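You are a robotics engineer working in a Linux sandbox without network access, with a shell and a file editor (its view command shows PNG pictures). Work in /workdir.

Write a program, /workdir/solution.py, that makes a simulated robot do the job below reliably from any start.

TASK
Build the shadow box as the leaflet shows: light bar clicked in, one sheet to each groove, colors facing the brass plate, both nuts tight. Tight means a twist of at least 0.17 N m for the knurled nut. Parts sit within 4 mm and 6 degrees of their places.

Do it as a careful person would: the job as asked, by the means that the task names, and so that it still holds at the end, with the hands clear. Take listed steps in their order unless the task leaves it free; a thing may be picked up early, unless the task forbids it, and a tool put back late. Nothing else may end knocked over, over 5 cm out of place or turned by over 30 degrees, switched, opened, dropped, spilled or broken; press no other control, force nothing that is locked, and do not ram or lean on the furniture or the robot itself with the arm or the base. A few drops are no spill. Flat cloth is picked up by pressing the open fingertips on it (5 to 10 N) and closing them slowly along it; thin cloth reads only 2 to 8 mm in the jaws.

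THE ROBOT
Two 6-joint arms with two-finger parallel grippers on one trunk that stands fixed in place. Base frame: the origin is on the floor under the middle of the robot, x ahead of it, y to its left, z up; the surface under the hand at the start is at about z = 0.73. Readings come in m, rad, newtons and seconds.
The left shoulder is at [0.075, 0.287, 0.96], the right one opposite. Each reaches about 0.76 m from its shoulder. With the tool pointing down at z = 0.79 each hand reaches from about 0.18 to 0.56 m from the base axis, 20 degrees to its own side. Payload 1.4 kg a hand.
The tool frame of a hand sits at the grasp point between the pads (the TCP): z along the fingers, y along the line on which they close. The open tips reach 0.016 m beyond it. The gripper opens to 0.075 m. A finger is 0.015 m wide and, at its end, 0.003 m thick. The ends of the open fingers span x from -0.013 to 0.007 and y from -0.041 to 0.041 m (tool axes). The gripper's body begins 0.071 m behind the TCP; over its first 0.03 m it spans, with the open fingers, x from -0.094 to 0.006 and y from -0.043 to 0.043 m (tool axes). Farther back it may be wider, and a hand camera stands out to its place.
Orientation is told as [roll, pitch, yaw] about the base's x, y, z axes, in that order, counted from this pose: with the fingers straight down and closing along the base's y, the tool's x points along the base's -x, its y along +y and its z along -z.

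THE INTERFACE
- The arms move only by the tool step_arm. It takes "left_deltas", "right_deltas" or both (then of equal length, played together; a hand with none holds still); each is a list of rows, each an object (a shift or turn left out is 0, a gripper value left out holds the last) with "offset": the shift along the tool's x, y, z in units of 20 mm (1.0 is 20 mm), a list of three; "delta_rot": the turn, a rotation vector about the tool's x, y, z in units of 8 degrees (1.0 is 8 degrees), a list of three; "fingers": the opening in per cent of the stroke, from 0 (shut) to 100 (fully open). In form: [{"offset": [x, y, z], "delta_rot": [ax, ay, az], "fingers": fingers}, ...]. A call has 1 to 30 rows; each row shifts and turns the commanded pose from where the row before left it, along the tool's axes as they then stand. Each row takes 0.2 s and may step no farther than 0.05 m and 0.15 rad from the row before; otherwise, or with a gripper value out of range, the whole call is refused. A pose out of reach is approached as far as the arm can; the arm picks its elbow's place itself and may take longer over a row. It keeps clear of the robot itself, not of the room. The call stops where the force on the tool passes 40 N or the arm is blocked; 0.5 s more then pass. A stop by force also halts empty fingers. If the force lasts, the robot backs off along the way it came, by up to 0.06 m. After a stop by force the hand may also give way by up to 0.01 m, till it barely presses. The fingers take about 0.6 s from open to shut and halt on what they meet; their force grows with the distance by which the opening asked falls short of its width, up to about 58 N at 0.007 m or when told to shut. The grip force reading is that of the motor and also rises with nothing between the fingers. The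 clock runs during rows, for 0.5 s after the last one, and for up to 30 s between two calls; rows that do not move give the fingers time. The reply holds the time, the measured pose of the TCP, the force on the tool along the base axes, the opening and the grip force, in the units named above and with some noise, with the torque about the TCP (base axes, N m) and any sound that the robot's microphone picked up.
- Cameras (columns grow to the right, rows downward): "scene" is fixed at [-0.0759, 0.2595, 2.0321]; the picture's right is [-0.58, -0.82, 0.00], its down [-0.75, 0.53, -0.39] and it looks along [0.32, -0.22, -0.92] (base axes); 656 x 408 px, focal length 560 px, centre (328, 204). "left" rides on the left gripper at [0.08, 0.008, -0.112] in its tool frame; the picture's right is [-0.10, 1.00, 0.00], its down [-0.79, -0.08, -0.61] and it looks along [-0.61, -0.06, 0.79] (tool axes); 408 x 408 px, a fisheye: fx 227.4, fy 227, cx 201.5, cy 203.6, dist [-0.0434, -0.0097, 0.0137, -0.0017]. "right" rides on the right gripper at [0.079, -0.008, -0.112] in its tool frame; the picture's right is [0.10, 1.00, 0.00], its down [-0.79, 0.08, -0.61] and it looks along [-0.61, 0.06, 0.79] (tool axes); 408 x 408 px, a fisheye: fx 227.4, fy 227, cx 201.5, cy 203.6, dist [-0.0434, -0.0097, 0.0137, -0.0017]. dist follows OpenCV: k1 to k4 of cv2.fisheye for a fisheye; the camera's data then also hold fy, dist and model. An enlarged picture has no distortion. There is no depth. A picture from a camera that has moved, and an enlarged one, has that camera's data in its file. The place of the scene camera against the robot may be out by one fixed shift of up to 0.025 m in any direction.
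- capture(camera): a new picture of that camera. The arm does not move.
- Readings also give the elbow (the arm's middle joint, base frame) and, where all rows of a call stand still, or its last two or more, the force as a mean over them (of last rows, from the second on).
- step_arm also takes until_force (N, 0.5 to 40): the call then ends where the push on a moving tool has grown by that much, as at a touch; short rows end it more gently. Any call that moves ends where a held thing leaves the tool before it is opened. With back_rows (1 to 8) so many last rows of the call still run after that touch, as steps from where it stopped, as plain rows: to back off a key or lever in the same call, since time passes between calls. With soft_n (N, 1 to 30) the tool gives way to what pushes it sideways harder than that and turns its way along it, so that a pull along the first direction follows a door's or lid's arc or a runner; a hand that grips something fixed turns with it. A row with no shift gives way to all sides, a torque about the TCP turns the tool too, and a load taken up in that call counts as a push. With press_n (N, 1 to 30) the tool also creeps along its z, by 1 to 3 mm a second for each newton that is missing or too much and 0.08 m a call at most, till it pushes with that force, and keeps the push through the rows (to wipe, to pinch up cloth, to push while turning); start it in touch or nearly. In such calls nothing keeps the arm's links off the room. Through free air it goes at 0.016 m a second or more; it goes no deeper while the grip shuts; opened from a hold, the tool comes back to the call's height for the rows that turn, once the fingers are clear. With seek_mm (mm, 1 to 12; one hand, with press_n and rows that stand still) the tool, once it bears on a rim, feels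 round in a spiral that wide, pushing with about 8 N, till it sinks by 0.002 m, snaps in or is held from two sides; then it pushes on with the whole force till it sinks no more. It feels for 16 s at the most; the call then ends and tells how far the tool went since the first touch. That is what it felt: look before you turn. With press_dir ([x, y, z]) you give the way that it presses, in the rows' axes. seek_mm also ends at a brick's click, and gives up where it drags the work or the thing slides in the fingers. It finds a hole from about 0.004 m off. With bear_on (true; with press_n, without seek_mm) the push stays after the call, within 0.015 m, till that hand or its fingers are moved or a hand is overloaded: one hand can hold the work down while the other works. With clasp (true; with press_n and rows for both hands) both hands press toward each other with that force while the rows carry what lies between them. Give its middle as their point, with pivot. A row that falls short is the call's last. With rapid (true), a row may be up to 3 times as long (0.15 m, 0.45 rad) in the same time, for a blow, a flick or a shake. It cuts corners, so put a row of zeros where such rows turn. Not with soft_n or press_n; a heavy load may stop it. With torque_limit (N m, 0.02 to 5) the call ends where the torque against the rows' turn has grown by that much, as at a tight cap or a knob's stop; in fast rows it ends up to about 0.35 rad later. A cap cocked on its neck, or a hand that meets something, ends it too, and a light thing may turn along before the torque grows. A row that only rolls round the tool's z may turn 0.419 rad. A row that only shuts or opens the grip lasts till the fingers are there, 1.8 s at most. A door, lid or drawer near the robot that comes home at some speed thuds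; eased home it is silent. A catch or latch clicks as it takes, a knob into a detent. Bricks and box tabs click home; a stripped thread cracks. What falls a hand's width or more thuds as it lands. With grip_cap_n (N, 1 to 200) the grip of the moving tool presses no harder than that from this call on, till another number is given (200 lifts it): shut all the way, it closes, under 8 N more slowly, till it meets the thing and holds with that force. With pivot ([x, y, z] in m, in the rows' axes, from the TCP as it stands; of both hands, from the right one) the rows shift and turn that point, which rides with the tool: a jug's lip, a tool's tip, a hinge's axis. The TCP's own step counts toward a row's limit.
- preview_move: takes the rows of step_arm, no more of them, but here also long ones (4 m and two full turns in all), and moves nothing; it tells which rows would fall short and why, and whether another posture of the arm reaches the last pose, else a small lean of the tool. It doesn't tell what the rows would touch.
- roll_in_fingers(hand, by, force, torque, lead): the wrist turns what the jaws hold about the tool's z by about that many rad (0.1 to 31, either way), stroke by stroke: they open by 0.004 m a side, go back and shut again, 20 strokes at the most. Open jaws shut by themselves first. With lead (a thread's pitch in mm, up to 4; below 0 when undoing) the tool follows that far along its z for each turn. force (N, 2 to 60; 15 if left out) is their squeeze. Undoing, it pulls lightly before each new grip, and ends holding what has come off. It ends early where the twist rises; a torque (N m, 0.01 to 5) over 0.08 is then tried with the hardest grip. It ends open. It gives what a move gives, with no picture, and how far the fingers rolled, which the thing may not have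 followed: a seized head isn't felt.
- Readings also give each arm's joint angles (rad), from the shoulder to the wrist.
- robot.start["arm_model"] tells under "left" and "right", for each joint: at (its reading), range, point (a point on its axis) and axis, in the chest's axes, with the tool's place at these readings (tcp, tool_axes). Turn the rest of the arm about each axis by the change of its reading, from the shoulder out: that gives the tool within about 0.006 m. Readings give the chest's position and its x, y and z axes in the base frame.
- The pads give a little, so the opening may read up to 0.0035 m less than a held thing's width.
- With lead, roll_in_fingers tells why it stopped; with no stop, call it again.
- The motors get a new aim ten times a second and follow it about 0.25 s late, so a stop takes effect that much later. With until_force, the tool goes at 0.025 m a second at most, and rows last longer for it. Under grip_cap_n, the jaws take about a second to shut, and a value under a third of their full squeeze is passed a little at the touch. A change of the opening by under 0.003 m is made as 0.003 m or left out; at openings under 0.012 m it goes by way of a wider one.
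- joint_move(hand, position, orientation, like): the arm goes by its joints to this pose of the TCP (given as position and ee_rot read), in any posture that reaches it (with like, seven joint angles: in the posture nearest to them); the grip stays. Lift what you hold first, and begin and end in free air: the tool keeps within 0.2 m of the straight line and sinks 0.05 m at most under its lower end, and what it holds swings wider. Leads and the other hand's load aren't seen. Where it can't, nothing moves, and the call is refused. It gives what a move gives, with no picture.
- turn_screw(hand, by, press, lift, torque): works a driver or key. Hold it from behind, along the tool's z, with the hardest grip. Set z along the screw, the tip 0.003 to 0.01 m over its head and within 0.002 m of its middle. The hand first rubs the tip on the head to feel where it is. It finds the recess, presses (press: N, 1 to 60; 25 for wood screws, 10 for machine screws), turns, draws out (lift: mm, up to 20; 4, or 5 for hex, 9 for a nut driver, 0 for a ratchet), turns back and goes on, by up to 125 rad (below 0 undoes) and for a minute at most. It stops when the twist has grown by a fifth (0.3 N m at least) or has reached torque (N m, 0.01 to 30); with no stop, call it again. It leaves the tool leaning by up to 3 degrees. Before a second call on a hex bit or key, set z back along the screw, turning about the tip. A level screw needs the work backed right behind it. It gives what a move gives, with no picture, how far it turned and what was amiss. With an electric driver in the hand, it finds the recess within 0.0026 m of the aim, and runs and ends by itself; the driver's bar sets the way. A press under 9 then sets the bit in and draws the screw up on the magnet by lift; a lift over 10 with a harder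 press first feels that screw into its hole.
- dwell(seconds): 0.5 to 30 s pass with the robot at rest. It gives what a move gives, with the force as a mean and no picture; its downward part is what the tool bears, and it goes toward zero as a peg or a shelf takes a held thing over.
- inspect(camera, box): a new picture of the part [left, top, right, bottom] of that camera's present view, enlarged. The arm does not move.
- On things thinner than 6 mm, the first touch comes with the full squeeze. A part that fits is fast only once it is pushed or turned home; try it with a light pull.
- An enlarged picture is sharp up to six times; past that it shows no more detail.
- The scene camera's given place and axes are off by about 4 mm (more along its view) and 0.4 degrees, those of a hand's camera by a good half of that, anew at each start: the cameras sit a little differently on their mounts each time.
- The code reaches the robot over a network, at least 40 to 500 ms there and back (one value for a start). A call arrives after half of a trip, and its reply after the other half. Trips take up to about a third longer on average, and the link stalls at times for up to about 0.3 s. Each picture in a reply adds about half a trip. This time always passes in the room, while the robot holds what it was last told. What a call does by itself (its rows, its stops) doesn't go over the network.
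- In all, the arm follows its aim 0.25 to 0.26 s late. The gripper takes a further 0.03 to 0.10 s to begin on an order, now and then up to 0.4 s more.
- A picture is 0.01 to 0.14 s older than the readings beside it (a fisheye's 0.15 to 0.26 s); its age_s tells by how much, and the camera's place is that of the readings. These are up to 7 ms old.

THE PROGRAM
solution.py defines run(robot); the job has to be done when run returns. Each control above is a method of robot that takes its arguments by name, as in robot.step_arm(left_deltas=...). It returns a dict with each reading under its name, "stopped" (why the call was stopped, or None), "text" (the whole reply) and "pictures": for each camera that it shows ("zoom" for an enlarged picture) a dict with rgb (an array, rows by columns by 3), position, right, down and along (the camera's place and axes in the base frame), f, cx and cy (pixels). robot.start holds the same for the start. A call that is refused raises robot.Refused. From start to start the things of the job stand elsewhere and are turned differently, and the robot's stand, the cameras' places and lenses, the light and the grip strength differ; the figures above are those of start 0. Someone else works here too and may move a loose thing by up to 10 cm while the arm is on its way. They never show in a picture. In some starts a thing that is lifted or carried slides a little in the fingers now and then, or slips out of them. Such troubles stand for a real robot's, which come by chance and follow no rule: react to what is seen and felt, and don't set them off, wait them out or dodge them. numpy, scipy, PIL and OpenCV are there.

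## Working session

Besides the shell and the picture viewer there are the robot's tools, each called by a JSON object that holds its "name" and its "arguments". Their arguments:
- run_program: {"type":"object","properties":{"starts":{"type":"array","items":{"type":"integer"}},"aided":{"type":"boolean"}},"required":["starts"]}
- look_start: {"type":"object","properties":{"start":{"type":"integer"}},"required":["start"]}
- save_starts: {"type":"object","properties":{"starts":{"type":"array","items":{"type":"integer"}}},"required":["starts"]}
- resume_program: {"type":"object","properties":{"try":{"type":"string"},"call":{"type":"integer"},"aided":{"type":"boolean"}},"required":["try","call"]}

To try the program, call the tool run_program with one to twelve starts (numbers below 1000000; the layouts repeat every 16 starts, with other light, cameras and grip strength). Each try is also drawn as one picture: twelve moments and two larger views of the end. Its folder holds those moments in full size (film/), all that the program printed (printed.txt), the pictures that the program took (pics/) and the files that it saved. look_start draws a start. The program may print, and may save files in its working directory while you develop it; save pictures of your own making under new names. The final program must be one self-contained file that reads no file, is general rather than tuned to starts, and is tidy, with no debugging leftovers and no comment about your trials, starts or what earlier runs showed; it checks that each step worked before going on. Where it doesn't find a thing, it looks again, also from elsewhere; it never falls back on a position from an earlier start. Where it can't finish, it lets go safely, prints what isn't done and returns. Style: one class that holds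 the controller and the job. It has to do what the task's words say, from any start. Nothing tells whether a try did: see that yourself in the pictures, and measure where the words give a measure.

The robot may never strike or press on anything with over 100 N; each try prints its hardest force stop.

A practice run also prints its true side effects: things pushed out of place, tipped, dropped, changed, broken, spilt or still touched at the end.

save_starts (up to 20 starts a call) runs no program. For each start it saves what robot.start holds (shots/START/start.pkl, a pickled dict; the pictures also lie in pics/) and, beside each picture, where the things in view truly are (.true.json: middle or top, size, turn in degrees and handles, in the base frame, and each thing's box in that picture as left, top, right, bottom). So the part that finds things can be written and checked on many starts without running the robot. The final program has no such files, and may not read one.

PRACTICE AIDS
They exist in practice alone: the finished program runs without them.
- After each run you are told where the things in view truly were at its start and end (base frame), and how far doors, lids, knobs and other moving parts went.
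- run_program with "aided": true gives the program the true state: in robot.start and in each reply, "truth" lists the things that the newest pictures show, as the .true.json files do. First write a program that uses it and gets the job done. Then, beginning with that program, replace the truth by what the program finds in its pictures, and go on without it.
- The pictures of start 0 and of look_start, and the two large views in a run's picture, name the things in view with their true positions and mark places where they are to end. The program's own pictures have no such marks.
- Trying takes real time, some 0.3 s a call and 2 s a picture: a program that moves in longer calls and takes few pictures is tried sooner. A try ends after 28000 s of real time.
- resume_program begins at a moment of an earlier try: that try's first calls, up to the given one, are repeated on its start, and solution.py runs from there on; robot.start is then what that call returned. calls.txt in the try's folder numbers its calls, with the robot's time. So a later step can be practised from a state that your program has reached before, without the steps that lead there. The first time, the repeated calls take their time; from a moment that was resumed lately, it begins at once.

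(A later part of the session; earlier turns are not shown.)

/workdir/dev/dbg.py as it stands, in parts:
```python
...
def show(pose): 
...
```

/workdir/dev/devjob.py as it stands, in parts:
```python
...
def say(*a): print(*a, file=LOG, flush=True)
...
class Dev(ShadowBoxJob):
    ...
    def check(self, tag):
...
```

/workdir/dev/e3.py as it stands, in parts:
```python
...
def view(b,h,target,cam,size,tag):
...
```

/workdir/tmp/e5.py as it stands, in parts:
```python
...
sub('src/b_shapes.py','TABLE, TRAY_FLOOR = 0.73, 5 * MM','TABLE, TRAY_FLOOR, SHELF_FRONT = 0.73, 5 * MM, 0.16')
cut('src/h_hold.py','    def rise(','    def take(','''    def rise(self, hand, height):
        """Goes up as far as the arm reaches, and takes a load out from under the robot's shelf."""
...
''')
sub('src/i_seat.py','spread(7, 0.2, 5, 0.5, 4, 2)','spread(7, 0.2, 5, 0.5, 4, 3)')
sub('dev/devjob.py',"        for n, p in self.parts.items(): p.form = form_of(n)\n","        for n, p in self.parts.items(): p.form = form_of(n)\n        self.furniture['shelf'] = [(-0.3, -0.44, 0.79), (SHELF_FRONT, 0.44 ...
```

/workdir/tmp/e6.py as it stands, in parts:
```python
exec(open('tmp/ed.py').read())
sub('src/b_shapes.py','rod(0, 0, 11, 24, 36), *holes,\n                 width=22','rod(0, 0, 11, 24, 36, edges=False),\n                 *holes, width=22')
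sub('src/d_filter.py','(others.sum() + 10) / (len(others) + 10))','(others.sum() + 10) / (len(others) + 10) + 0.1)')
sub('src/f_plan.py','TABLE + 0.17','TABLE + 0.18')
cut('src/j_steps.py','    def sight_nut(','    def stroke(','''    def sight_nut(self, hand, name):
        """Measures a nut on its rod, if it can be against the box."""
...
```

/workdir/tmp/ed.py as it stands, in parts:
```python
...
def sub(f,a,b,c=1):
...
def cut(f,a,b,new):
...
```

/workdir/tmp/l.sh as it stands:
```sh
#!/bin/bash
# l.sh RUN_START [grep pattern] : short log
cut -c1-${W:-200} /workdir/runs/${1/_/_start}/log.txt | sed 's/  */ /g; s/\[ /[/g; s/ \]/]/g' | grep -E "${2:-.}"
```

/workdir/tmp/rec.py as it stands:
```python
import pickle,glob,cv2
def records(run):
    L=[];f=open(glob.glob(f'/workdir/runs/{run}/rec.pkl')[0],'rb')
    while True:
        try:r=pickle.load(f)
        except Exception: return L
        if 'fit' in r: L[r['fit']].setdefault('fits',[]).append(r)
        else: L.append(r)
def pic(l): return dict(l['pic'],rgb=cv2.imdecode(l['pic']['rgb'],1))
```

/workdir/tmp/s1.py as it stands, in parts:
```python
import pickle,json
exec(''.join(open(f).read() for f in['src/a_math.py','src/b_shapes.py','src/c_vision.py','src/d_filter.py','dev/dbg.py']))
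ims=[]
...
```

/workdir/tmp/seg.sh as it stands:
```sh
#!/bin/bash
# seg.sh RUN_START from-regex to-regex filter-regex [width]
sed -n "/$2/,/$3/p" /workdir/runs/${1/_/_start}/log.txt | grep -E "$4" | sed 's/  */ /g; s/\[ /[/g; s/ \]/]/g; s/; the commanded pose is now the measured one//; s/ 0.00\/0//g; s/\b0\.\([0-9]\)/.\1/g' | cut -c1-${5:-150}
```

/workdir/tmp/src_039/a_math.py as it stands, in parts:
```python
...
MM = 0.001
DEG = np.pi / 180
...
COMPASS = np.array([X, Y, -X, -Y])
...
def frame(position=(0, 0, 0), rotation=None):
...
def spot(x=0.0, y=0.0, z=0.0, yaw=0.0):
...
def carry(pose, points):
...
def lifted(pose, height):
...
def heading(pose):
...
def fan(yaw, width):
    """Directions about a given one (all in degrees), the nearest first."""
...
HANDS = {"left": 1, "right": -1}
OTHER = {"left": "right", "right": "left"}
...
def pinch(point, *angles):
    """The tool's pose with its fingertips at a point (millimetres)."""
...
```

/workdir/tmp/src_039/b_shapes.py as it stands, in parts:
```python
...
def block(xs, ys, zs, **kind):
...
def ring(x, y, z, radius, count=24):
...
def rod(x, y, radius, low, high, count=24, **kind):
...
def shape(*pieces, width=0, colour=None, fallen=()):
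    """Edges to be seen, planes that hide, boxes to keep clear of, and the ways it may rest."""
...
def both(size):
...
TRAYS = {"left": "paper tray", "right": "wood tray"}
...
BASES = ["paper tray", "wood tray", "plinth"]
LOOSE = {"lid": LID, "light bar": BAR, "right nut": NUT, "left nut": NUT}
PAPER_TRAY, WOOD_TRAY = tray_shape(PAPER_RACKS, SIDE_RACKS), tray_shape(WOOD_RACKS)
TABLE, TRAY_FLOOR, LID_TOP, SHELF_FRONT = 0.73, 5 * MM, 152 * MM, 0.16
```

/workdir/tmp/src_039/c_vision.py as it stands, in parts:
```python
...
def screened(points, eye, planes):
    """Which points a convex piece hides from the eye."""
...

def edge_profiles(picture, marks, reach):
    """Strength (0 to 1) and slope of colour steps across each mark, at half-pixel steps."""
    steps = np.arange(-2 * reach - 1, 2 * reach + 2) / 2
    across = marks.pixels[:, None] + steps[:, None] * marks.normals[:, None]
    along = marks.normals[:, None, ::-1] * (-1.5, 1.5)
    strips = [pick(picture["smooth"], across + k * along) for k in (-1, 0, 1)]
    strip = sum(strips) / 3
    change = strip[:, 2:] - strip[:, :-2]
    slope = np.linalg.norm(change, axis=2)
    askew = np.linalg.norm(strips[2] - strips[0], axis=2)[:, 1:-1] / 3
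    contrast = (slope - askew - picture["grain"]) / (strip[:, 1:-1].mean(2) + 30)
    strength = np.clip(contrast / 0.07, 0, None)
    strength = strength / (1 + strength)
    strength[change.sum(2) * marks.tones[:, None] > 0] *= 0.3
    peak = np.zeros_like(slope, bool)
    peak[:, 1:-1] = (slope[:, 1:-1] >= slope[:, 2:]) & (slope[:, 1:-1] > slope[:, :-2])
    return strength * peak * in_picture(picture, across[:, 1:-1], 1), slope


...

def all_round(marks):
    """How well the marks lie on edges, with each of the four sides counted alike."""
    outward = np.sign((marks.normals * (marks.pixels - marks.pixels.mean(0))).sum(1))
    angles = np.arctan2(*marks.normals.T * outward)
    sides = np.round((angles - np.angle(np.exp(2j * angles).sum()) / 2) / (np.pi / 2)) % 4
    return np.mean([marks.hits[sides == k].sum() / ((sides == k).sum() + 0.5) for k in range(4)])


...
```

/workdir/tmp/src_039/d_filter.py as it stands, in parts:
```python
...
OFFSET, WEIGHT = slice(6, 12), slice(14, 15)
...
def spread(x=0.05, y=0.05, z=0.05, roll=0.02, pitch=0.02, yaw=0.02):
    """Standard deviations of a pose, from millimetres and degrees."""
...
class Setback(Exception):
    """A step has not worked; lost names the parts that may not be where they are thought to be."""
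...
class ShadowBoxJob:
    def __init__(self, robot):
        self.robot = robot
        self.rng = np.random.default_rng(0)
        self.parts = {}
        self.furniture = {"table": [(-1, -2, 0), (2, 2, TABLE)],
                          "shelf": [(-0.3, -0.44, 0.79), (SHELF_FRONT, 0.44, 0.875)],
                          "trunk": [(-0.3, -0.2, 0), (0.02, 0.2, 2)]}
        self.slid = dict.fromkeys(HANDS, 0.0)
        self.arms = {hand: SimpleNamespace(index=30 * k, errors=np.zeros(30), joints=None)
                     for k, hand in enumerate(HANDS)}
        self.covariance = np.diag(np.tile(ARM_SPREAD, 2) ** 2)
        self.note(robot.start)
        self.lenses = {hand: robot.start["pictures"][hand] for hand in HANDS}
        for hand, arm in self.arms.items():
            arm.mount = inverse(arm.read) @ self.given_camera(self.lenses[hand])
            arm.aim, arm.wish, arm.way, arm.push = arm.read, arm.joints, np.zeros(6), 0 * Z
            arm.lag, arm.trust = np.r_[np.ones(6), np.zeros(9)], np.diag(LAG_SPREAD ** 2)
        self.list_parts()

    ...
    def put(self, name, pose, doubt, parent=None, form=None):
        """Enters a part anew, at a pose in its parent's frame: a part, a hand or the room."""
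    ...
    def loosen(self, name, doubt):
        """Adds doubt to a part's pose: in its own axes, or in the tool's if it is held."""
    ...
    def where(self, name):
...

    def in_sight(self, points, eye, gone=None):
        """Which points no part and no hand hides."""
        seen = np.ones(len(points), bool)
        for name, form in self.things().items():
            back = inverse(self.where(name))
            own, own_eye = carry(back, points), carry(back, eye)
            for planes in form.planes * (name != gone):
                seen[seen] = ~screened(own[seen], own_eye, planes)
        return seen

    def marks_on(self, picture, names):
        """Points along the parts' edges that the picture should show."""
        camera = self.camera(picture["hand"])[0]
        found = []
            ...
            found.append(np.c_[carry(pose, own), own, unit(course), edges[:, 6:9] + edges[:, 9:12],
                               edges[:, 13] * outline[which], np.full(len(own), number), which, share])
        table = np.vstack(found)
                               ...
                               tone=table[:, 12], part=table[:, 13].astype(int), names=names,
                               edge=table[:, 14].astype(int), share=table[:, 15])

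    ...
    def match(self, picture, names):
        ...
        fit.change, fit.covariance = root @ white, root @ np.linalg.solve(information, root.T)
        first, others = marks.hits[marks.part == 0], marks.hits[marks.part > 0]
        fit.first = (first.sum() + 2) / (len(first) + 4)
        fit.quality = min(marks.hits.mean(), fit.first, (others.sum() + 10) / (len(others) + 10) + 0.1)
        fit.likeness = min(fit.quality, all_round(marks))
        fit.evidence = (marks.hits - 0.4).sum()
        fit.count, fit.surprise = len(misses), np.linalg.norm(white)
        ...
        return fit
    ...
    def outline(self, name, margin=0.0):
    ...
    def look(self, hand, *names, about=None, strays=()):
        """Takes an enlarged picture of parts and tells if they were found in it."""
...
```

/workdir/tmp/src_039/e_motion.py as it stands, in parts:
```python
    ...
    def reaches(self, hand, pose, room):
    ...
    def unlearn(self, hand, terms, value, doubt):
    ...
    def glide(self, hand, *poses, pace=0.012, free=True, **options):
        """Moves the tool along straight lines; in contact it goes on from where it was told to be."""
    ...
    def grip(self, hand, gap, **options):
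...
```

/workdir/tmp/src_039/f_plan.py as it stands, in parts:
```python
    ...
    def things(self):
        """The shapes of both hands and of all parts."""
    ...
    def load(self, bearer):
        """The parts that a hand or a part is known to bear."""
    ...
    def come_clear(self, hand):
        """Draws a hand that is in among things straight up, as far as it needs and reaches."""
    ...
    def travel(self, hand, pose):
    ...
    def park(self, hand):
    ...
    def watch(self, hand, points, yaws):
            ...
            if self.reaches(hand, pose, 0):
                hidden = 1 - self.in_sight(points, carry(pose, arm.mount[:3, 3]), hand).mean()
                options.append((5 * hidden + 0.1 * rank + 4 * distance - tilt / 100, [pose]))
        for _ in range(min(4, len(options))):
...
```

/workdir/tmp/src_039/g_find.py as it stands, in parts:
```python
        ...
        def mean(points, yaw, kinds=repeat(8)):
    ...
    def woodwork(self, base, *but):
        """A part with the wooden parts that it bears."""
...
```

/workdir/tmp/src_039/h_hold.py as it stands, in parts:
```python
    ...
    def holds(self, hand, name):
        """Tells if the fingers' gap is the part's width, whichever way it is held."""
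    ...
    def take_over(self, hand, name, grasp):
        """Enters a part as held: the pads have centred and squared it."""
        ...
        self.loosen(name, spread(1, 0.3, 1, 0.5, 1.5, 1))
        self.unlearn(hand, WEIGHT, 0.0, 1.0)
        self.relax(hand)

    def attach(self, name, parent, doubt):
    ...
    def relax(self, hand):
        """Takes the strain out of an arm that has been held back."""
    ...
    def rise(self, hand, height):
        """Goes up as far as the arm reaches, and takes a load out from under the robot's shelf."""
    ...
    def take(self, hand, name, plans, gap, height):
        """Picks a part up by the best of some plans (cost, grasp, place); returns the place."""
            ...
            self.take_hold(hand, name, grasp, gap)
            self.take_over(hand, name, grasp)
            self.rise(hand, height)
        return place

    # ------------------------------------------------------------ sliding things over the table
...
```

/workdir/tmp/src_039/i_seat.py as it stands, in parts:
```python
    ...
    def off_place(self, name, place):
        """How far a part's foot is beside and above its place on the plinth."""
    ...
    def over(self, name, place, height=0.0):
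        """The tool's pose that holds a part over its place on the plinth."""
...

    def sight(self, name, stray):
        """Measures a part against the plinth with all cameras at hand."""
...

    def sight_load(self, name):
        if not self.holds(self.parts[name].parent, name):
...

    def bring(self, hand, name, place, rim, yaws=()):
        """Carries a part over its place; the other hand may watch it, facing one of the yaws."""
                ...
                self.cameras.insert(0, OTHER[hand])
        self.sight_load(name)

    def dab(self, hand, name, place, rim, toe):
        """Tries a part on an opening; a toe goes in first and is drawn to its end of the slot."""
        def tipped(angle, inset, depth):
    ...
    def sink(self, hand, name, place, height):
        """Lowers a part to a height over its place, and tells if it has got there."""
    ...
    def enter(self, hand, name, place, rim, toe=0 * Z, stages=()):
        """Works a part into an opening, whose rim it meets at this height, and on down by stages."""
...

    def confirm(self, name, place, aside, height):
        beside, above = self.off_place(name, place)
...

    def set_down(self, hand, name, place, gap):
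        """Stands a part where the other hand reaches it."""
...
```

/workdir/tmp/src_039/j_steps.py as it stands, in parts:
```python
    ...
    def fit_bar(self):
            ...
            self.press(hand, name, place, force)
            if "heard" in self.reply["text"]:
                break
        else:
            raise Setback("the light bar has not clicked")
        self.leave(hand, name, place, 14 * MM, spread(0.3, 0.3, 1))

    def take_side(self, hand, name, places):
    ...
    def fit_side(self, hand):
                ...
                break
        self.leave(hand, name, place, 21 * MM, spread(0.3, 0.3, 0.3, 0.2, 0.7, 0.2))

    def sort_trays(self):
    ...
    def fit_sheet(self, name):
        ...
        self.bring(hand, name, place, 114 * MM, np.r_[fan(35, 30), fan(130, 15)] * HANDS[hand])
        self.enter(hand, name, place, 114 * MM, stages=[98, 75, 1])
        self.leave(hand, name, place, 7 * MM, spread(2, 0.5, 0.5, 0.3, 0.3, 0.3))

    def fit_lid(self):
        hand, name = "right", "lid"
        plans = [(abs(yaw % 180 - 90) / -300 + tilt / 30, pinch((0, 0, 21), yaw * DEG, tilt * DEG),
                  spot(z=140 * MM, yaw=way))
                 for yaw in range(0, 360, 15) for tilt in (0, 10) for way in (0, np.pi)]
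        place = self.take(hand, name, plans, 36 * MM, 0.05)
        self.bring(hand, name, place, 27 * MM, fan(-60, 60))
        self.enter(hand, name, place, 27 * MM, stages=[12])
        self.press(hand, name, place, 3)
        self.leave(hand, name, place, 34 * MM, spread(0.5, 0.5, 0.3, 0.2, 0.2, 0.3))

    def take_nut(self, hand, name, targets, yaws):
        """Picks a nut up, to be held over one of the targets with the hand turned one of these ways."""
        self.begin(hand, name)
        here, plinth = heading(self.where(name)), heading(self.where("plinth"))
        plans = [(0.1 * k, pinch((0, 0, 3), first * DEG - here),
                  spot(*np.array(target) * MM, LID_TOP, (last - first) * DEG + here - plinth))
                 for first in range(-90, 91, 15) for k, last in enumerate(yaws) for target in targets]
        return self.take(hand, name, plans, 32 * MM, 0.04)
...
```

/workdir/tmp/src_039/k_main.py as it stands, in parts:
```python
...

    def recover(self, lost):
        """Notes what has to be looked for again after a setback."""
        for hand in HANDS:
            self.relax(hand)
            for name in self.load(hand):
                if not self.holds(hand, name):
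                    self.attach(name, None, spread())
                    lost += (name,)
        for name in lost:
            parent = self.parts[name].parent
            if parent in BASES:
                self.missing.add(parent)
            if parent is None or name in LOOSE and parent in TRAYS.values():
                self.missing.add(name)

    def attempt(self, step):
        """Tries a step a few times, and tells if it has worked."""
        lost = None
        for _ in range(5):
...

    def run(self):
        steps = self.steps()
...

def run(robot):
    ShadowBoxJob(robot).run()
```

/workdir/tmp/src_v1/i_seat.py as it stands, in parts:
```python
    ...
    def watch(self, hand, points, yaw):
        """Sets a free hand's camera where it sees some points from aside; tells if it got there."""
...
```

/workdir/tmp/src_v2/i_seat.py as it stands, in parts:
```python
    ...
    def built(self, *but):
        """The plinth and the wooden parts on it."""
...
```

```bash
cd /workdir && cat > tmp/e1.py <<'E'
exec(open('/workdir/tmp/ed.py').read())
sub('src/b_shapes.py','''TABLE, TRAY_FLOOR, LID_TOP, SHELF_FRONT = 0.73, 5 * MM, 152 * MM, 0.16''','''TABLE, TRAY_FLOOR, LID_TOP, SHELF_FRONT = 0.73, 5 * MM, 152 * MM, 0.16
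# The shelf that the arms stand on, and their shoulders.
TRUNK = shape(block((-300, SHELF_FRONT / MM), both(440), (790, 875)),
              *[rod(60, y, 55, 875, 1000, 8) for y in both(300)])''')
sub('src/d_filter.py','''        """Which points no part and no hand hides."""
        seen = np.ones(len(points), bool)
        for name, form in self.things().items():''','''        """Which points neither a part nor the robot hides."""
        seen = np.ones(len(points), bool)
        for name, form in [(None, TRUNK), *self.things().items()]:''')
sub('src/d_filter.py','def in_sight(self, points, eye, gone=None):','def in_sight(self, points, eye, gone=""):')
sub('src/d_filter.py','''"shelf": [(-0.3, -0.44, 0.79), (SHELF_FRONT, 0.44, 0.875)],''','''"shelf": TRUNK.boxes[0],''')
cut('src/i_seat.py','    def sight(self, name, stray):','    def sight_load','''    def sight(self, name, stray, views=2):
        """Measures a part against the plinth; of two cameras, the first has the better view."""
        self.loosen("plinth", spread(1, 1, yaw=0.5))
        middle = carry(self.where(name), self.foot(name)).mean(0)
        about = np.vstack([self.outline(name), middle + 0.06 * np.vstack([COMPASS, Z, -Z])])
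        strays, seen = [(name, stray), ("plinth", spread(6, 6, yaw=3))], 0
        for camera in self.cameras * 2:
            if seen < min(views, len(self.cameras)):
                seen += self.look(camera, name, *self.woodwork("plinth", name), about=about,
                                  strays=strays * (camera == self.cameras[0]))
        if not seen:
            raise Setback(f"the {name} is not seen over its place", name, "plinth")

''')
cut('src/i_seat.py','    def bring(self','    def dab','''    def post_cameras(self, hand, name, place, yaws):
        """Lets the other hand watch a part's foot at a place, if it can face one of the yaws."""
        foot = carry(self.where("plinth") @ place, self.foot(name))
        spots = np.vstack(np.linspace(foot, foot.mean(0), 4)[:3])
        watching = len(yaws) and self.watch(OTHER[hand], spots, yaws)
        self.cameras = [OTHER[hand], hand] if watching else [hand]

    def bring(self, hand, name, place, rim, yaws=()):
        """Carries a part over its place, and measures it there."""
        poses = [self.over(name, place, rim + height * MM) for height in (35, 30, 25, 20, 15)]
        self.travel(hand, next((p for p in poses if self.reaches(hand, p, 0.06)), poses[-1]))
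        self.post_cameras(hand, name, lifted(place, rim + 8 * MM), yaws)
        self.sight_load(name)

''')
cut('src/i_seat.py','    def confirm(self','    def set_down','''    def stir(self, hand, name, place):
        """Lowers a part, and leads it round ever more widely while it is caught on a ledge."""
        for radius in (0, 3, 6, 9, 12):
            circle = [(*point,) for point in np.array(ring(0, 0, -2, radius, 8)) * MM]
            self.glide(hand, *[frame(point) @ self.over(name, place) for point in circle[:9 * radius]],
                       self.over(name, place, -1 * MM), pace=6 * MM, free=False)
            if self.off_place(name, place)[1] < 2.5 * MM:
                break

    def confirm(self, name, place, aside, height):
        beside, above = self.off_place(name, place)
        if beside > aside or above > height:
            raise Setback(f"the {name} is not in its place")

    def let_go(self, hand, name, place, gap, doubt):
        self.relax(hand)
        self.put(name, place, doubt, "plinth")
        self.grip(hand, gap)
        self.unlearn(hand, WEIGHT, 0.0, 0.3)
        self.rise(hand, 0.04)

    def leave(self, hand, name, place, gap, doubt):
        """Lets go of a part that is home, and sees that it stays there."""
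        self.let_go(hand, name, place, gap, doubt)
        self.sight(name, spread(3, 3, 5, 1, 2, 1), views=1)
        self.confirm(name, place, 4 * MM, 2.5 * MM)
        self.put(name, place, doubt, "plinth")
        self.park(OTHER[hand])

''')
sub('src/j_steps.py','''            if "heard" in self.reply["text"]:
                break
        else:
            raise Setback("the light bar has not clicked")
        self.leave(hand, name, place, 14 * MM, spread(0.3, 0.3, 1))
''','''            if "heard: snap" in self.reply["text"]:
                return self.let_go(hand, name, place, 14 * MM, spread(0.3, 0.3, 1))
        raise Setback("the light bar has not clicked")
''')
sub('src/j_steps.py','''                break
        self.leave(hand, name, place, 21 * MM, spread(0.3, 0.3, 0.3, 0.2, 0.7, 0.2))''','''                break
        self.sight_load(name)
        self.confirm(name, place, 10 * MM, 8 * MM)
        self.leave(hand, name, place, 21 * MM, spread(0.3, 0.3, 0.3, 0.1, 0.12, 0.2))''')
sub('src/j_steps.py','''stages=[98, 75, 1])
''','''stages=[98, 75, 1])
        self.sight_load(name)
        self.confirm(name, place, 10 * MM, 8 * MM)
''')
E
python3 tmp/e1.py; grep -h "heard" runs/039_start2[3-9]/log.txt | sed 's/#[0-9]*//' | sort | uniq -c; cat dev/e18.py | head -30; grep -h "front pane: check" runs/039_start{23,24,25,32,27}/log.txt
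```

```text
      7     step_arm: heard: snap
      1     step_arm: heard: thud
def tr(j, name):
    p = j.where(name)[:3, 3]
    ns = [t for t in j.robot.truth if 'nut' in t['name'] and np.linalg.norm(np.array(t['centre'])[:2] - p[:2]) < .05]
    ls = [t for t in j.robot.truth if 'lid' in t['name']]
    return (int(ns[0]['yaw']) if ns else 999), (int(ls[0]['yaw']), ls[0]['tilt'], ls[0]['centre'][2]) if ls else None
def probe(j, hand, n, push, step=3):
    name = NUTS[hand]; j.begin(hand, name); yaws = j.sweep(hand, name); y0 = yaws[0] if step > 0 else yaws[6]
    if np.linalg.norm((j.where(hand) - j.round_nut(name, 0))[:3, 3]) > 8 * MM:
        j.grip(hand, 38 * MM); j.travel(hand, lifted(j.round_nut(name, yaws[0]), 0.025)); j.sight_nut(hand, name)
    j.wind_back(hand, name, y0); j.grip(hand, 0)
    j.play(hand, [j.arms[hand].wish] * 3, free=False, push=-push * Z)
    a0, l0 = tr(j, name); out = []
    for k in range(1, n + 1):
        j.glide(hand, j.round_nut(name, y0 - k * step * DEG), pace=.05, free=False, push=-push * Z)
        a, l = tr(j, name); out.append('%d/%d' % (round(100 * j.reply[hand + '_torque'][2]), (a0 - a + 180) % 360 - 180) + ('' if l == l0 else str(l).replace(' ', ''))); 
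        if l and l0 and abs(l[0] - first[0]) % 360 > 5 and abs(l[0] - first[0]) % 360 < 355: break
        l0 = l
    j.dw = j.robot.dwell(seconds=3); out.append('| after 3 s %d' % round(100 * j.dw[hand + '_torque'][2]))
    say('PROBE', hand, 'push', push, 'step', step, 'from', a0, ':', *out)
    j.relax(hand); j.grip(hand, 38 * MM)
def body(j):
    global first
    steps = dict(j.steps())
    for t in ['find the parts', 'turn the plinth', 'set in the right side', 'set in the left side', 'put on the lid', 'start the right nut', 'run down the right nut', 'start the left nut']:
        assert j.attempt(steps[t])
    j.screw('left', 2 * MM); j.check('both near')
    first = tr(j, 'left nut')[1]
    def snug(hand):
        name = NUTS[hand]; j.twist = lambda *a: True; j.screw(hand); say('PROBE snug', hand, tr(j, name))
    snug('left'); probe(j, 'left', 25, 10); probe(j, 'left', 15, 10); j.rise('left', .03); j.check('left')
== slide in the front pane: checkpoint 698 t=1343 cpu=130
== slide in the front pane: checkpoint 489 t=809 cpu=69
== slide in the front pane: checkpoint 495 t=926 cpu=73
== slide in the front pane: checkpoint 495 t=818 cpu=72
== slide in the front pane: checkpoint 516 t=1074 cpu=94
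```

```bash
cd /workdir && cat > tmp/e1.py <<'E'
exec(open('/workdir/tmp/ed.py').read())
cut('src/i_seat.py','        for radius in (0, 3, 6, 9, 12):','    def confirm','''        home = self.over(name, place, -1.5 * MM)
        for radius in (0, 3, 6, 9, 12):
            circle = [spot(x * MM, y * MM) @ home for x, y, _ in ring(0, 0, 0, radius, 8) if radius]
            self.glide(hand, *circle, home, pace=6 * MM, free=False)
            if self.off_place(name, place)[1] < 2.5 * MM:
                break

''')
cut('src/j_steps.py','    def fit_lid(self):','    def take_nut','''    def fit_lid(self):
        """A lid that is on the rods already is not lifted again, as it would jam on them."""
        hand, name = "right", "lid"
        threaded = self.parts[name].parent == "plinth"
        ways = [np.pi * round(heading(self.parts[name].pose) / np.pi)] if threaded else (0, np.pi)
        plans = [(abs(yaw % 180 - 90) / -300 + tilt / 30, pinch((0, 0, 21), yaw * DEG, tilt * DEG),
                  spot(z=140 * MM, yaw=way))
                 for yaw in range(0, 360, 15) for tilt in (0, 10) for way in ways]
        place = self.take(hand, name, plans, 36 * MM, 0 if threaded else 0.05)
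        if threaded:
            self.post_cameras(hand, name, place, fan(-60, 60))
        else:
            self.bring(hand, name, place, 27 * MM, fan(-60, 60))
            self.enter(hand, name, place, 27 * MM, stages=[12])
        self.stir(hand, name, place)
        self.leave(hand, name, place, 34 * MM, spread(0.5, 0.5, 0.3, 0.2, 0.2, 0.3))

''')
sub('src/h_hold.py','''            self.take_over(hand, name, grasp)
            self.rise(hand, height)
        return place''','''            self.take_over(hand, name, grasp)
            if height:
                self.rise(hand, height)
        return place''')
sub('src/h_hold.py','''        self.unlearn(hand, WEIGHT, 0.0, 1.0)
''','''        self.unlearn(hand, WEIGHT, 0.0, 1.0)
        self.arms[hand].origin = self.where(hand)
''')
cut('src/k_main.py','    def recover','    def attempt','''    def recover(self, lost):
        """Draws the hands clear after a setback, and notes what has to be looked for again."""
        for hand in HANDS:
            self.relax(hand)
            for name in self.load(hand):
                if not self.holds(hand, name):
                    self.attach(name, None, spread())
                    lost += (name,)
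            with suppress(Setback):
                self.come_clear(hand)
        for name in lost:
            parent = self.parts[name].parent
            if parent in BASES:
                self.missing.add(parent)
            if parent is None or name in LOOSE and parent in TRAYS.values():
                self.missing.add(name)

''')
cut('src/k_main.py','    def run(self):','\n\ndef run(robot)','''    def give_up(self, hand):
        """Sets a load down where it was taken from, and moves the hand out of the way."""
        arm = self.arms[hand]
        for name in self.load(hand):
            with suppress(Setback):
                self.travel(hand, lifted(arm.origin, 0.04))
                self.glide(hand, arm.origin, pace=4 * MM, free=False)
            self.attach(name, None, spread())
        self.grip(hand, arm.gap + 0.012)
        with suppress(Setback):
            self.park(hand)

    def run(self):
        steps = self.steps()
        while steps and self.attempt(steps[0][1]):
            steps.pop(0)
        if steps:
            for hand in HANDS:
                self.give_up(hand)
            print("Not done: " + ", ".join(title for title, _ in steps) + ".")
        else:
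            print("The shadow box is built.")
''')
E
python3 tmp/e1.py; cat > dev/e19.py <<'E'
def tl(j):
    j.robot.capture(camera='scene')
    return [(round(t['centre'][2] * 1000, 1), t['tilt']) for t in j.robot.truth if 'lid' in t['name']], [np.round(np.array(t['centre'][:2]) * 1000).tolist() + [t['yaw']] for t in j.robot.truth if 'plinth' in t['name']]
def body(j):
    hand, name = 'right', 'lid'; steps = dict(j.steps())
    for t in ['find the parts', 'turn the plinth', 'set in the right side', 'set in the left side']:
        assert j.attempt(steps[t])
    plans = [(abs(yaw % 180 - 90) / -300 + tilt / 30, pinch((0, 0, 21), yaw * DEG, tilt * DEG), spot(z=140 * MM, yaw=way)) for yaw in range(0, 360, 15) for tilt in (0, 10) for way in (0, np.pi)]
    place = j.take(hand, name, plans, 36 * MM, .05)
    j.bring(hand, name, place, 27 * MM, fan(-60, 60)); j.enter(hand, name, place, 27 * MM, stages=[12]); j.check('on rods')
    for dx, dy, yaw in [(0, 0, 0), (0, 1.5, .8), (0, -1.5, .8), (2, 0, 0), (-2, 0, 0), (0, 2, 0), (0, -2, 0), (1.5, 1.5, -.8), (0, 0, 1.5), (0, 0, -1.5)]:
        off = place @ spot(dx * MM, dy * MM, 0, yaw * DEG)
        j.sink(hand, name, off, 13 * MM); j.sink(hand, name, off, 0); a = tl(j); n = j.robot.n
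        j.stir(hand, name, place); n = j.robot.n - n
        say('PROBE', dx, dy, yaw, 'before', a, 'circles', n - 1, 'after', tl(j), 'h %.1f' % (j.off_place(name, place)[1] / MM))
        if j.off_place(name, place)[1] > 2.5 * MM: break
        j.sight_load(name); j.sink(hand, name, place, 14 * MM)
E
dev/build.sh dev/e19.py
```

```text
built
```

{"name": "run_program", "arguments": {"starts": [25,32,24], "aided": true}}

```text
start 25: the program ran to its end; ended at 451 s after 289 calls; force stops 0; side effects: shadow lid is still touched; picture: runs/040_start25/film.png
truly, at the start (base frame, m): shadow box plinth middle [0.303, 0.01, 0.813], turned -6.0 degrees; grooved side middle [0.235, 0.195, 0.801], turned -90.0 degrees; grooved side middle [0.385, 0.195, 0.801], turned -90.0 degrees; rabbit paper-cut middle [0.312, 0.328, 0.791], turned -90.0 degrees; cat paper-cut middle [0.436, 0.328, 0.791], turned -90.0 degrees; squirrel paper-cut middle [0.188, 0.328, 0.791], turned -90.0 degrees; fir paper-cut middle [0.374, 0.328, 0.791], turned -90.0 degrees; moon paper-cut middle [0.249, 0.328, 0.791], turned -90.0 degrees; front pane middle [0.385, -0.288, 0.791], turned -90.0 degrees; back board middle [0.435, -0.289, 0.791], turned -90.0 degrees; shadow box lid middle [0.222, -0.287, 0.753], turned -90.0 degrees; light bar middle [0.315, -0.265, 0.739], turned 87.0 degrees; knurled nut middle [0.431, -0.402, 0.742], turned -17.0 degrees; knurled nut middle [0.328, -0.389, 0.742], turned 90.0 degrees; woodwork tray middle [0.305, -0.288, 0.742], turned -90.0 degrees; paper-cut tray middle [0.31, 0.29, 0.742], turned -90.0 degrees
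truly, at the end (base frame, m): shadow box plinth middle [0.276, 0.002, 0.813], turned -89.0 degrees; grooved side middle [0.275, 0.08, 0.805], turned -89.0 degrees; grooved side middle [0.278, -0.076, 0.805], turned 91.0 degrees; rabbit paper-cut middle [0.312, 0.328, 0.791], turned -90.0 degrees; cat paper-cut middle [0.436, 0.328, 0.791], turned -90.0 degrees; squirrel paper-cut middle [0.188, 0.328, 0.791], turned -90.0 degrees; fir paper-cut middle [0.374, 0.328, 0.791], turned -90.0 degrees; moon paper-cut middle [0.249, 0.328, 0.791], turned -90.0 degrees; front pane middle [0.385, -0.288, 0.791], turned -90.0 degrees; back board middle [0.435, -0.289, 0.791], turned -90.0 degrees; shadow box lid middle [0.277, 0.003, 0.904], turned -89.0 degrees; light bar middle [0.315, -0.265, 0.739], turned 87.0 degrees; knurled nut middle [0.431, -0.402, 0.742], turned -17.0 degrees; knurled nut middle [0.328, -0.389, 0.742], turned 90.0 degrees; shadow box leaflet middle [0.591, 0.046, 0.863], turned -94.0 degrees; paper-cut tray middle [0.31, 0.29, 0.742], turned -90.0 degrees

start 32: the program ran to its end; ended at 292 s after 193 calls; force stops 0; side effects: none; picture: runs/040_start32/film.png
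truly, at the start (base frame, m): shadow box plinth middle [0.324, -0.066, 0.813], turned -170.0 degrees; grooved side middle [0.235, 0.145, 0.801], turned -90.0 degrees; grooved side middle [0.385, 0.145, 0.801], turned -90.0 degrees; rabbit paper-cut middle [0.312, 0.278, 0.791], turned -90.0 degrees; cat paper-cut middle [0.436, 0.278, 0.791], turned -90.0 degrees; squirrel paper-cut middle [0.188, 0.278, 0.791], turned -90.0 degrees; fir paper-cut middle [0.374, 0.278, 0.791], turned -90.0 degrees; moon paper-cut middle [0.249, 0.278, 0.791], turned -90.0 degrees; front pane middle [0.385, -0.33, 0.791], turned -92.0 degrees; back board middle [0.433, -0.332, 0.791], turned -92.0 degrees; shadow box lid middle [0.222, -0.324, 0.753], turned -92.0 degrees; light bar middle [0.329, -0.328, 0.744], turned -92.0 degrees; knurled nut middle [0.333, -0.227, 0.742], turned 88.0 degrees; knurled nut middle [0.326, -0.429, 0.742], turned 88.0 degrees; woodwork tray middle [0.305, -0.327, 0.742], turned -92.0 degrees; paper-cut tray middle [0.31, 0.24, 0.742], turned -90.0 degrees
truly, at the end (base frame, m): shadow box plinth middle [0.292, -0.024, 0.813], turned -89.0 degrees; grooved side middle [0.291, 0.054, 0.805], turned -89.0 degrees; grooved side middle [0.294, -0.102, 0.805], turned 91.0 degrees; rabbit paper-cut middle [0.312, 0.278, 0.791], turned -90.0 degrees; cat paper-cut middle [0.436, 0.278, 0.791], turned -90.0 degrees; squirrel paper-cut middle [0.188, 0.278, 0.791], turned -90.0 degrees; fir paper-cut middle [0.374, 0.278, 0.791], turned -90.0 degrees; moon paper-cut middle [0.249, 0.278, 0.791], turned -90.0 degrees; front pane middle [0.385, -0.33, 0.791], turned -92.0 degrees; back board middle [0.433, -0.332, 0.791], turned -92.0 degrees; shadow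 box lid middle [0.222, -0.324, 0.753], turned -92.0 degrees; light bar middle [0.329, -0.328, 0.744], turned -92.0 degrees; knurled nut middle [0.333, -0.227, 0.742], turned 88.0 degrees; knurled nut middle [0.326, -0.429, 0.742], turned 88.0 degrees; woodwork tray middle [0.305, -0.327, 0.742], turned -92.0 degrees; paper-cut tray middle [0.31, 0.24, 0.742], turned -90.0 degrees
<run_path>.Setback: the lid is not where it was

start 24: the program ran to its end; ended at 501 s after 340 calls; force stops 0; side effects: shadow lid is still touched; picture: runs/040_start24/film.png
truly, at the start (base frame, m): shadow box plinth middle [0.328, -0.025, 0.813], turned 76.0 degrees; grooved side middle [0.28, 0.162, 0.801], turned -89.0 degrees; grooved side middle [0.43, 0.164, 0.801], turned -89.0 degrees; rabbit paper-cut middle [0.355, 0.296, 0.791], turned -89.0 degrees; cat paper-cut middle [0.479, 0.298, 0.791], turned -89.0 degrees; squirrel paper-cut middle [0.226, 0.294, 0.791], turned -89.0 degrees; fir paper-cut middle [0.417, 0.297, 0.791], turned -89.0 degrees; moon paper-cut middle [0.292, 0.295, 0.791], turned -89.0 degrees; front pane middle [0.439, -0.35, 0.791], turned -90.0 degrees; back board middle [0.489, -0.35, 0.791], turned -90.0 degrees; shadow box lid middle [0.277, -0.35, 0.753], turned -90.0 degrees; light bar middle [0.384, -0.35, 0.744], turned -90.0 degrees; knurled nut middle [0.384, -0.249, 0.742], turned 90.0 degrees; knurled nut middle [0.455, -0.456, 0.742], turned 55.0 degrees; woodwork tray middle [0.36, -0.35, 0.742], turned -90.0 degrees; paper-cut tray middle [0.353, 0.258, 0.742], turned -89.0 degrees
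truly, at the end (base frame, m): shadow box plinth middle [0.294, -0.026, 0.813], turned -91.0 degrees; grooved side middle [0.296, 0.052, 0.805], turned -91.0 degrees; grooved side middle [0.293, -0.104, 0.805], turned 89.0 degrees; rabbit paper-cut middle [0.355, 0.296, 0.791], turned -89.0 degrees; cat paper-cut middle [0.479, 0.298, 0.791], turned -89.0 degrees; squirrel paper-cut middle [0.226, 0.294, 0.791], turned -89.0 degrees; fir paper-cut middle [0.417, 0.297, 0.791], turned -89.0 degrees; moon paper-cut middle [0.292, 0.295, 0.791], turned -89.0 degrees; front pane middle [0.439, -0.35, 0.791], turned -90.0 degrees; back board middle [0.489, -0.35, 0.791], turned -90.0 degrees; shadow box lid middle [0.295, -0.026, 0.902], turned -91.0 degrees; light bar middle [0.384, -0.35, 0.744], turned -90.0 degrees; knurled nut middle [0.455, -0.456, 0.742], turned 55.0 degrees; paper-cut tray middle [0.353, 0.258, 0.742], turned -89.0 degrees; shadow box leaflet middle [0.648, -0.011, 0.863], turned -96.0 degrees; woodwork tray middle [0.36, -0.35, 0.742], turned -90.0 degrees
```

```bash
cd /workdir; for s in 25 32 24; do echo "-- $s"; W=220 tmp/l.sh 040_$s 'PROBE|!!|FAIL'; done; tmp/l.sh 040_32 '.' | tail -12
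```

```text
-- 25
PROBE 0 0 0 before ([(889.0, 0)], [[276.0, 2.0, -89.0]]) circles 0 after ([(889.0, 0)], [[276.0, 2.0, -89.0]]) h -0.3
PROBE 0 1.5 0.8 before ([(894.0, 3)], [[276.0, 2.0, -89.0]]) circles 1 after ([(889.0, 0)], [[276.0, 2.0, -89.0]]) h 0.7
PROBE 0 -1.5 0.8 before ([(894.0, 3)], [[276.0, 2.0, -89.0]]) circles 1 after ([(889.0, 0)], [[276.0, 2.0, -89.0]]) h 0.8
PROBE 2 0 0 before ([(889.0, 0)], [[276.0, 2.0, -89.0]]) circles 0 after ([(889.0, 0)], [[276.0, 2.0, -89.0]]) h 1.0
PROBE -2 0 0 before ([(889.0, 0)], [[276.0, 2.0, -89.0]]) circles 0 after ([(889.0, 0)], [[276.0, 2.0, -89.0]]) h 1.2
PROBE 0 2 0 before ([(894.0, 3)], [[276.0, 2.0, -89.0]]) circles 1 after ([(890.0, 0)], [[276.0, 2.0, -89.0]]) h 0.6
PROBE 0 -2 0 before ([(890.0, 0)], [[276.0, 2.0, -89.0]]) circles 0 after ([(889.0, 0)], [[276.0, 2.0, -89.0]]) h 0.9
PROBE 1.5 1.5 -0.8 before ([(894.0, 3)], [[276.0, 2.0, -89.0]]) circles 1 after ([(889.0, 0)], [[276.0, 2.0, -89.0]]) h 0.8
PROBE 0 0 1.5 before ([(894.0, 3)], [[276.0, 2.0, -89.0]]) circles 1 after ([(889.0, 0)], [[276.0, 2.0, -89.0]]) h 1.1
PROBE 0 0 -1.5 before ([(899.0, 0)], [[276.0, 2.0, -89.0]]) circles 0 after ([(889.0, 0)], [[276.0, 2.0, -89.0]]) h 1.0
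-- 32
 see[74] right q0.00/0.00 n0 s0.0 FAIL lid [0. 0. 0.] [-0. 0. -0.] 
!! ERROR run body take take_hold <run_path>.Setback: the lid is not where it was 
-- 24
PROBE 0 0 0 before ([(889.0, 0)], [[294.0, -26.0, -91.0]]) circles 0 after ([(889.0, 0)], [[294.0, -26.0, -91.0]]) h 0.5
PROBE 0 1.5 0.8 before ([(894.0, 3)], [[294.0, -26.0, -91.0]]) circles 2 after ([(890.0, 1)], [[294.0, -26.0, -91.0]]) h 0.8
PROBE 0 -1.5 0.8 before ([(890.0, 1)], [[294.0, -26.0, -91.0]]) circles 0 after ([(889.0, 0)], [[294.0, -26.0, -91.0]]) h 0.6
PROBE 2 0 0 before ([(889.0, 0)], [[294.0, -26.0, -91.0]]) circles 0 after ([(889.0, 1)], [[294.0, -26.0, -91.0]]) h 0.3
PROBE -2 0 0 before ([(889.0, 1)], [[294.0, -26.0, -91.0]]) circles 0 after ([(889.0, 0)], [[294.0, -26.0, -91.0]]) h 1.3
PROBE 0 2 0 before ([(899.0, 1)], [[294.0, -26.0, -91.0]]) circles 3 after ([(890.0, 0)], [[294.0, -26.0, -91.0]]) h 0.5
PROBE 0 -2 0 before ([(889.0, 0)], [[294.0, -26.0, -91.0]]) circles 0 after ([(889.0, 0)], [[294.0, -26.0, -91.0]]) h 0.3
PROBE 1.5 1.5 -0.8 before ([(897.0, 1)], [[294.0, -26.0, -91.0]]) circles 1 after ([(890.0, 0)], [[294.0, -26.0, -91.0]]) h 1.1
PROBE 0 0 1.5 before ([(894.0, 3)], [[294.0, -26.0, -91.0]]) circles 1 after ([(889.0, 0)], [[294.0, -26.0, -91.0]]) h 0.5
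PROBE 0 0 -1.5 before ([(899.0, 0)], [[294.0, -26.0, -91.0]]) circles 0 after ([(890.0, 1)], [[294.0, -26.0, -91.0]]) h 1.3
 move#186 right rows 21 at [211 -438 1021] lag [1. 1.5 0.9 0.4 0.1 0.] F [-0.3 0.7 -1.9] Tz 0.03 gap 75.1
== set in the left side: checkpoint 187 t=279 cpu=20
 move#188 left rows 20 at [210 441 1020] lag [-0.1 0.5 -0.2 0.5 0.1 0.2] F [0.7 0.4 0.3] Tz 0.02 gap 21.4
 grip right 36.0 -> 36.0 (0 N)
 move#190 right rows 17 at [207 -330 807] lag [-0. 0.4 0. -0. -0.1 -0.2] F [0. -0.5 -0.3] Tz -0.02 gap 36.0
 see[73] right q0.93 n42 s0.5 lid [-2.1 -0.5 0.1] [-0. 0. 0.47] 
 rel [0. 0. 0.] [0. 0. 0.]
 move#192 right rows 6 at [206 -328 795] lag [-0.3 0.7 0.7 0.1 0.1 0.1] F [-0.3 0.1 0.8] Tz 0.01 gap 36.0
 see[74] right q0.00/0.00 n0 s0.0 FAIL lid [0. 0. 0.] [-0. 0. -0.] 
!! ERROR run body take take_hold <run_path>.Setback: the lid is not where it was 
== fail: checkpoint 193 t=292 cpu=21
end t=292
```

```bash
cd /workdir && python3 tmp/w.py 2 1.2 040_32=73:74; tmp/seg.sh 039_32 'slide in the front pane: check' 'grip right .0' 'see|move' 150 | head
```

```text
 move#497 right rows 24 at [208 -332 807] lag [-1.3 -.9 -.8 -0. .1 .1] F [1.4 .1 .3] Tz -.01 gap 35.7
 see[165] right q0.79 n193 s1.8 lid [-2.3 .6 2.5] [.13 -.02 -.09] 
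 move#499 right rows 5 at [210 -328 796] lag [.9 .6 .3 0. -.2 -.1] F [-.6 -.3 .6] Tz .04 gap 35.7
 see[166] right q0.79 n193 s1.3 lid [-1.3 -.1 -0.] [.08 .02 .28] 
 move#501 right rows 7 at [210 -327 774] lag [.6 .8 .4 0. -.1 .1] F [-.7 -.3 1.5] Tz .00 gap 35.7
 move#503 right rows 1 at [210 -327 773] lag [-0. -.1 0. -.1 0. 0.] F [-.9 -1.8 -.5] Tz .01 gap 22.8
 move#504 right rows 11 at [260 -327 821] lag [-3.2 -0. -2.4 .3 .7 .2] F [-1.5 .9 -1.4] Tz -.03 gap 22.8
 move#505 right rows 29 at [286 -26 969] lag [-.3 1.2 -.7 .3 .4 -.1] F [-1.6 -2.4 -2.7] Tz .05 gap 22.8
 move#507 left rows 20 at [182 137 1020] lag [.9 -.1 -1.7 .3 .2 -.1] F [.4 -.7 .5] Tz .02 gap 75.1
 see[167] left q0.78 n596 s1.4 lid [1.8 1.1 1.5] [.2 -.13 -.25]; plinth [2.7 1.9 1.2] [.28 -.17 -.28] .91/243 .76/86 .57/138 .76/129
```

View /workdir/tmp/m.png

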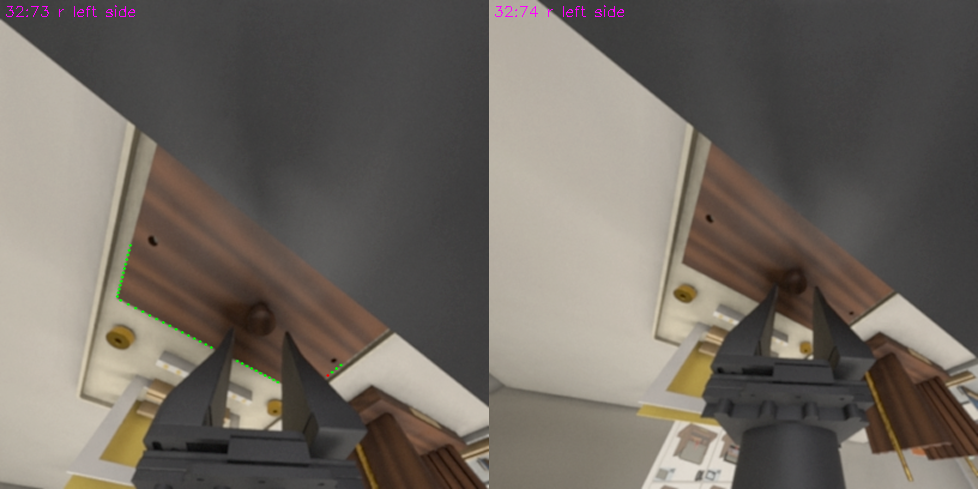

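```bash
cd /workdir && cat > tmp/e1.py <<'E'
exec(open('/workdir/tmp/ed.py').read())
sub('src/d_filter.py','''        """Which points neither a part nor the robot hides."""
        seen = np.ones(len(points), bool)
        for name, form in [(None, TRUNK), *self.things().items()]:''','''        """Which points no part and no hand hides."""
        seen = np.ones(len(points), bool)
        for name, form in self.things().items():''')
sub('src/d_filter.py','def in_sight(self, points, eye, gone=""):','def in_sight(self, points, eye, gone=None):')
sub('src/c_vision.py','''def edge_profiles(''','''def behind_trunk(points, eye):
    return np.any([screened(points, eye, planes) for planes in TRUNK.planes], axis=0)


def edge_profiles(''')
sub('src/d_filter.py','''                               edge=table[:, 14].astype(int), share=table[:, 15])''','''                               due=np.where(behind_trunk(table[:, :3], camera[:3, 3]), 0.35, 1))''')
sub('src/d_filter.py','''np.full(len(own), number), which, share])''','''np.full(len(own), number)])''')
sub('src/d_filter.py','''        """Points along the parts' edges that the picture should show."""''','''        """Points along the parts' edges, and how surely the picture should show each."""''')
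sub('src/d_filter.py','''        first, others = marks.hits[marks.part == 0], marks.hits[marks.part > 0]
        fit.first = (first.sum() + 2) / (len(first) + 4)
        fit.quality = min(marks.hits.mean(), fit.first, (others.sum() + 10) / (len(others) + 10) + 0.1)
''','''        fit.first = shown_share(marks, marks.part == 0, 2, 4)
        fit.quality = min(shown_share(marks, marks.part >= 0), fit.first,
                          shown_share(marks, marks.part > 0, 10, 10) + 0.1)
''')
sub('src/d_filter.py','fit.evidence = (marks.hits - 0.4).sum()','fit.evidence = (marks.hits - 0.4 * marks.due).sum()')
sub('src/c_vision.py','''def all_round(marks):''','''def shown_share(marks, which, hits=0.0, count=0.5):
    """The share of some marks that lie on edges, with so many hits in so many taken for granted."""
    due = np.maximum(marks.due, marks.hits)
    return (marks.hits[which].sum() + hits) / (due[which].sum() + count)


def all_round(marks):''')
sub('src/c_vision.py','''    return np.mean([marks.hits[sides == k].sum() / ((sides == k).sum() + 0.5) for k in range(4)])''','''    return np.mean([shown_share(marks, sides == k) for k in range(4)])''')
sub('src/f_plan.py','''                hidden = 1 - self.in_sight(points, carry(pose, arm.mount[:3, 3]), hand).mean()
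''','''                eye = carry(pose, arm.mount[:3, 3])
                hidden = np.mean(behind_trunk(points, eye) | ~self.in_sight(points, eye, hand))
''')
E
python3 tmp/e1.py; grep -n "\.edge\b\|\.share\b" dev/dbg.py dev/devjob.py tmp/dry.py | head; cat tmp/dry.py | head -60; dev/build.sh '' && timeout 500 python3 tmp/dry.py 0 9
```

```text
import sys;sys.path.insert(0,'tmp')
from feas import *
import traceback
class Dry(ShadowBoxJob):
    target='moon'
    def play(self,hand,path,free=True,**k):
        a=self.arms[hand];room=min(map(joint_room,path[1:] or path)) if isinstance(path,list) else min(map(joint_room,path))
        if room<.02: self.out.append('!room %s %s %.0f j%d'%(self.stage,hand,room/DEG,1+np.argmin(np.min([np.minimum(q-JOINT_LOW,JOINT_HIGH-q) for q in path],0))))
        self.rows+=len(path);self.calls+=1
        a.joints=a.wish=np.clip(path[-1],JOINT_LOW,JOINT_HIGH);self.reply=dict(text='heard: snap')
    def grip(self,hand,gap,**k):
        self.calls+=1
        self.arms[hand].gap=gap if gap else self.parts[self.target].form.width-.001
        return self.arms[hand].gap
    def either_way(self,*a): pass
    def adopt(self,*a): pass
    def sight_nut(self,*a): pass
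    def holds(self,*a): return True
    def take_hold(self,hand,name,grasp,gap,*a):
        self.target=name;super().take_hold(hand,name,grasp,gap,*a)
        c=self.gauge(hand,gap,ignore=[name])(self.arms[hand].joints)
        if c<.001 and name!='left nut':self.out.append('!tight %s %.1f'%(name,c/MM))
        if V and 'tray' in name: self.out.append('%s at %s'%(name,np.round(grasp[:2,3]/MM)))
    def let_go(self,hand,name,place,gap,*a):
        c=self.gauge(hand,gap,laden=False)(self.arms[hand].joints)
        if c<.000 and name!='left nut':self.out.append('!tight release %s %.1f'%(name,c/MM))
        super().let_go(hand,name,place,gap,*a)
    def stroke(self,hand,name,yaws,*a):
        self.target=name;super().stroke(hand,name,yaws,*a);self.parts[name].pose=lifted(self.parts[name].pose,-.005)
        if (yaws[0]-yaws[-1])/DEG<130:self.out.append('sweep %.0f'%((yaws[0]-yaws[-1])/DEG))
        return 0,a[0]
    def look(self,*a,**k): self.pics+=1;return True
    def survey(self): [self.hover(h,self.where('plinth')[:3,3]) for h in HANDS];self.park_both();self.find_front(self.nearer_hand('plinth'),'plinth')
    def sort_sheets(self,hand): self.watch(hand, np.vstack([carry(self.where(name), SHEET_BORDER) for name in RACKED[hand]]), fan(0,45))
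    def watch(self,hand,points,yaw):
        t=time.time();r=super().watch(hand,points,yaw);p=self.where(hand);e=self.camera(hand)[0][:3,3]
        d=points.mean(0)-e
        if V or not r:self.out.append('%s'%self.stage[:4]+(' %.0f/%.0f/%.0f/%.1f'%(np.arctan2(d[1],d[0])/DEG,np.arcsin(-unit(d)[2])/DEG,100*np.linalg.norm(d),self.in_sight(points,e,hand).mean()) if r else ' none'))
        return r
V='-v' in sys.argv
def make(s):
    j=world(s%16);j.__class__=Dry;j.out=[];j.rows=j.calls=j.pics=0;j.stage=''
    if s>=16:
        r=np.random.default_rng(s)
        for a in j.arms.values():a.errors[:18]=r.normal(size=18)*ARM_SPREAD[:18]*.8
    return j
if __name__=='__main__':
  for s in [int(a) for a in sys.argv[1:] if a[0]!='-']:
    j=make(s);t=time.time()
    for title,f in j.steps():
        j.stage=title.split(' the ')[-1]
        try:f()
        except Setback as e:
            j.out.append('FAIL %s: %s @%s'%(j.stage,e,[l.name for l in traceback.extract_tb(e.__traceback__)][1:-1]));break
    print('%d: rows %d %.0fs'%(s,j.rows,time.time()-t),*dict.fromkeys(j.out),sep=' | ',flush=True)
built
0: rows 2924 42s | !tight release light bar -5.2 | !room sheets apart left 0 j4
9: rows 3073 46s | !tight light bar 0.3 | !tight light bar -17.4
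```

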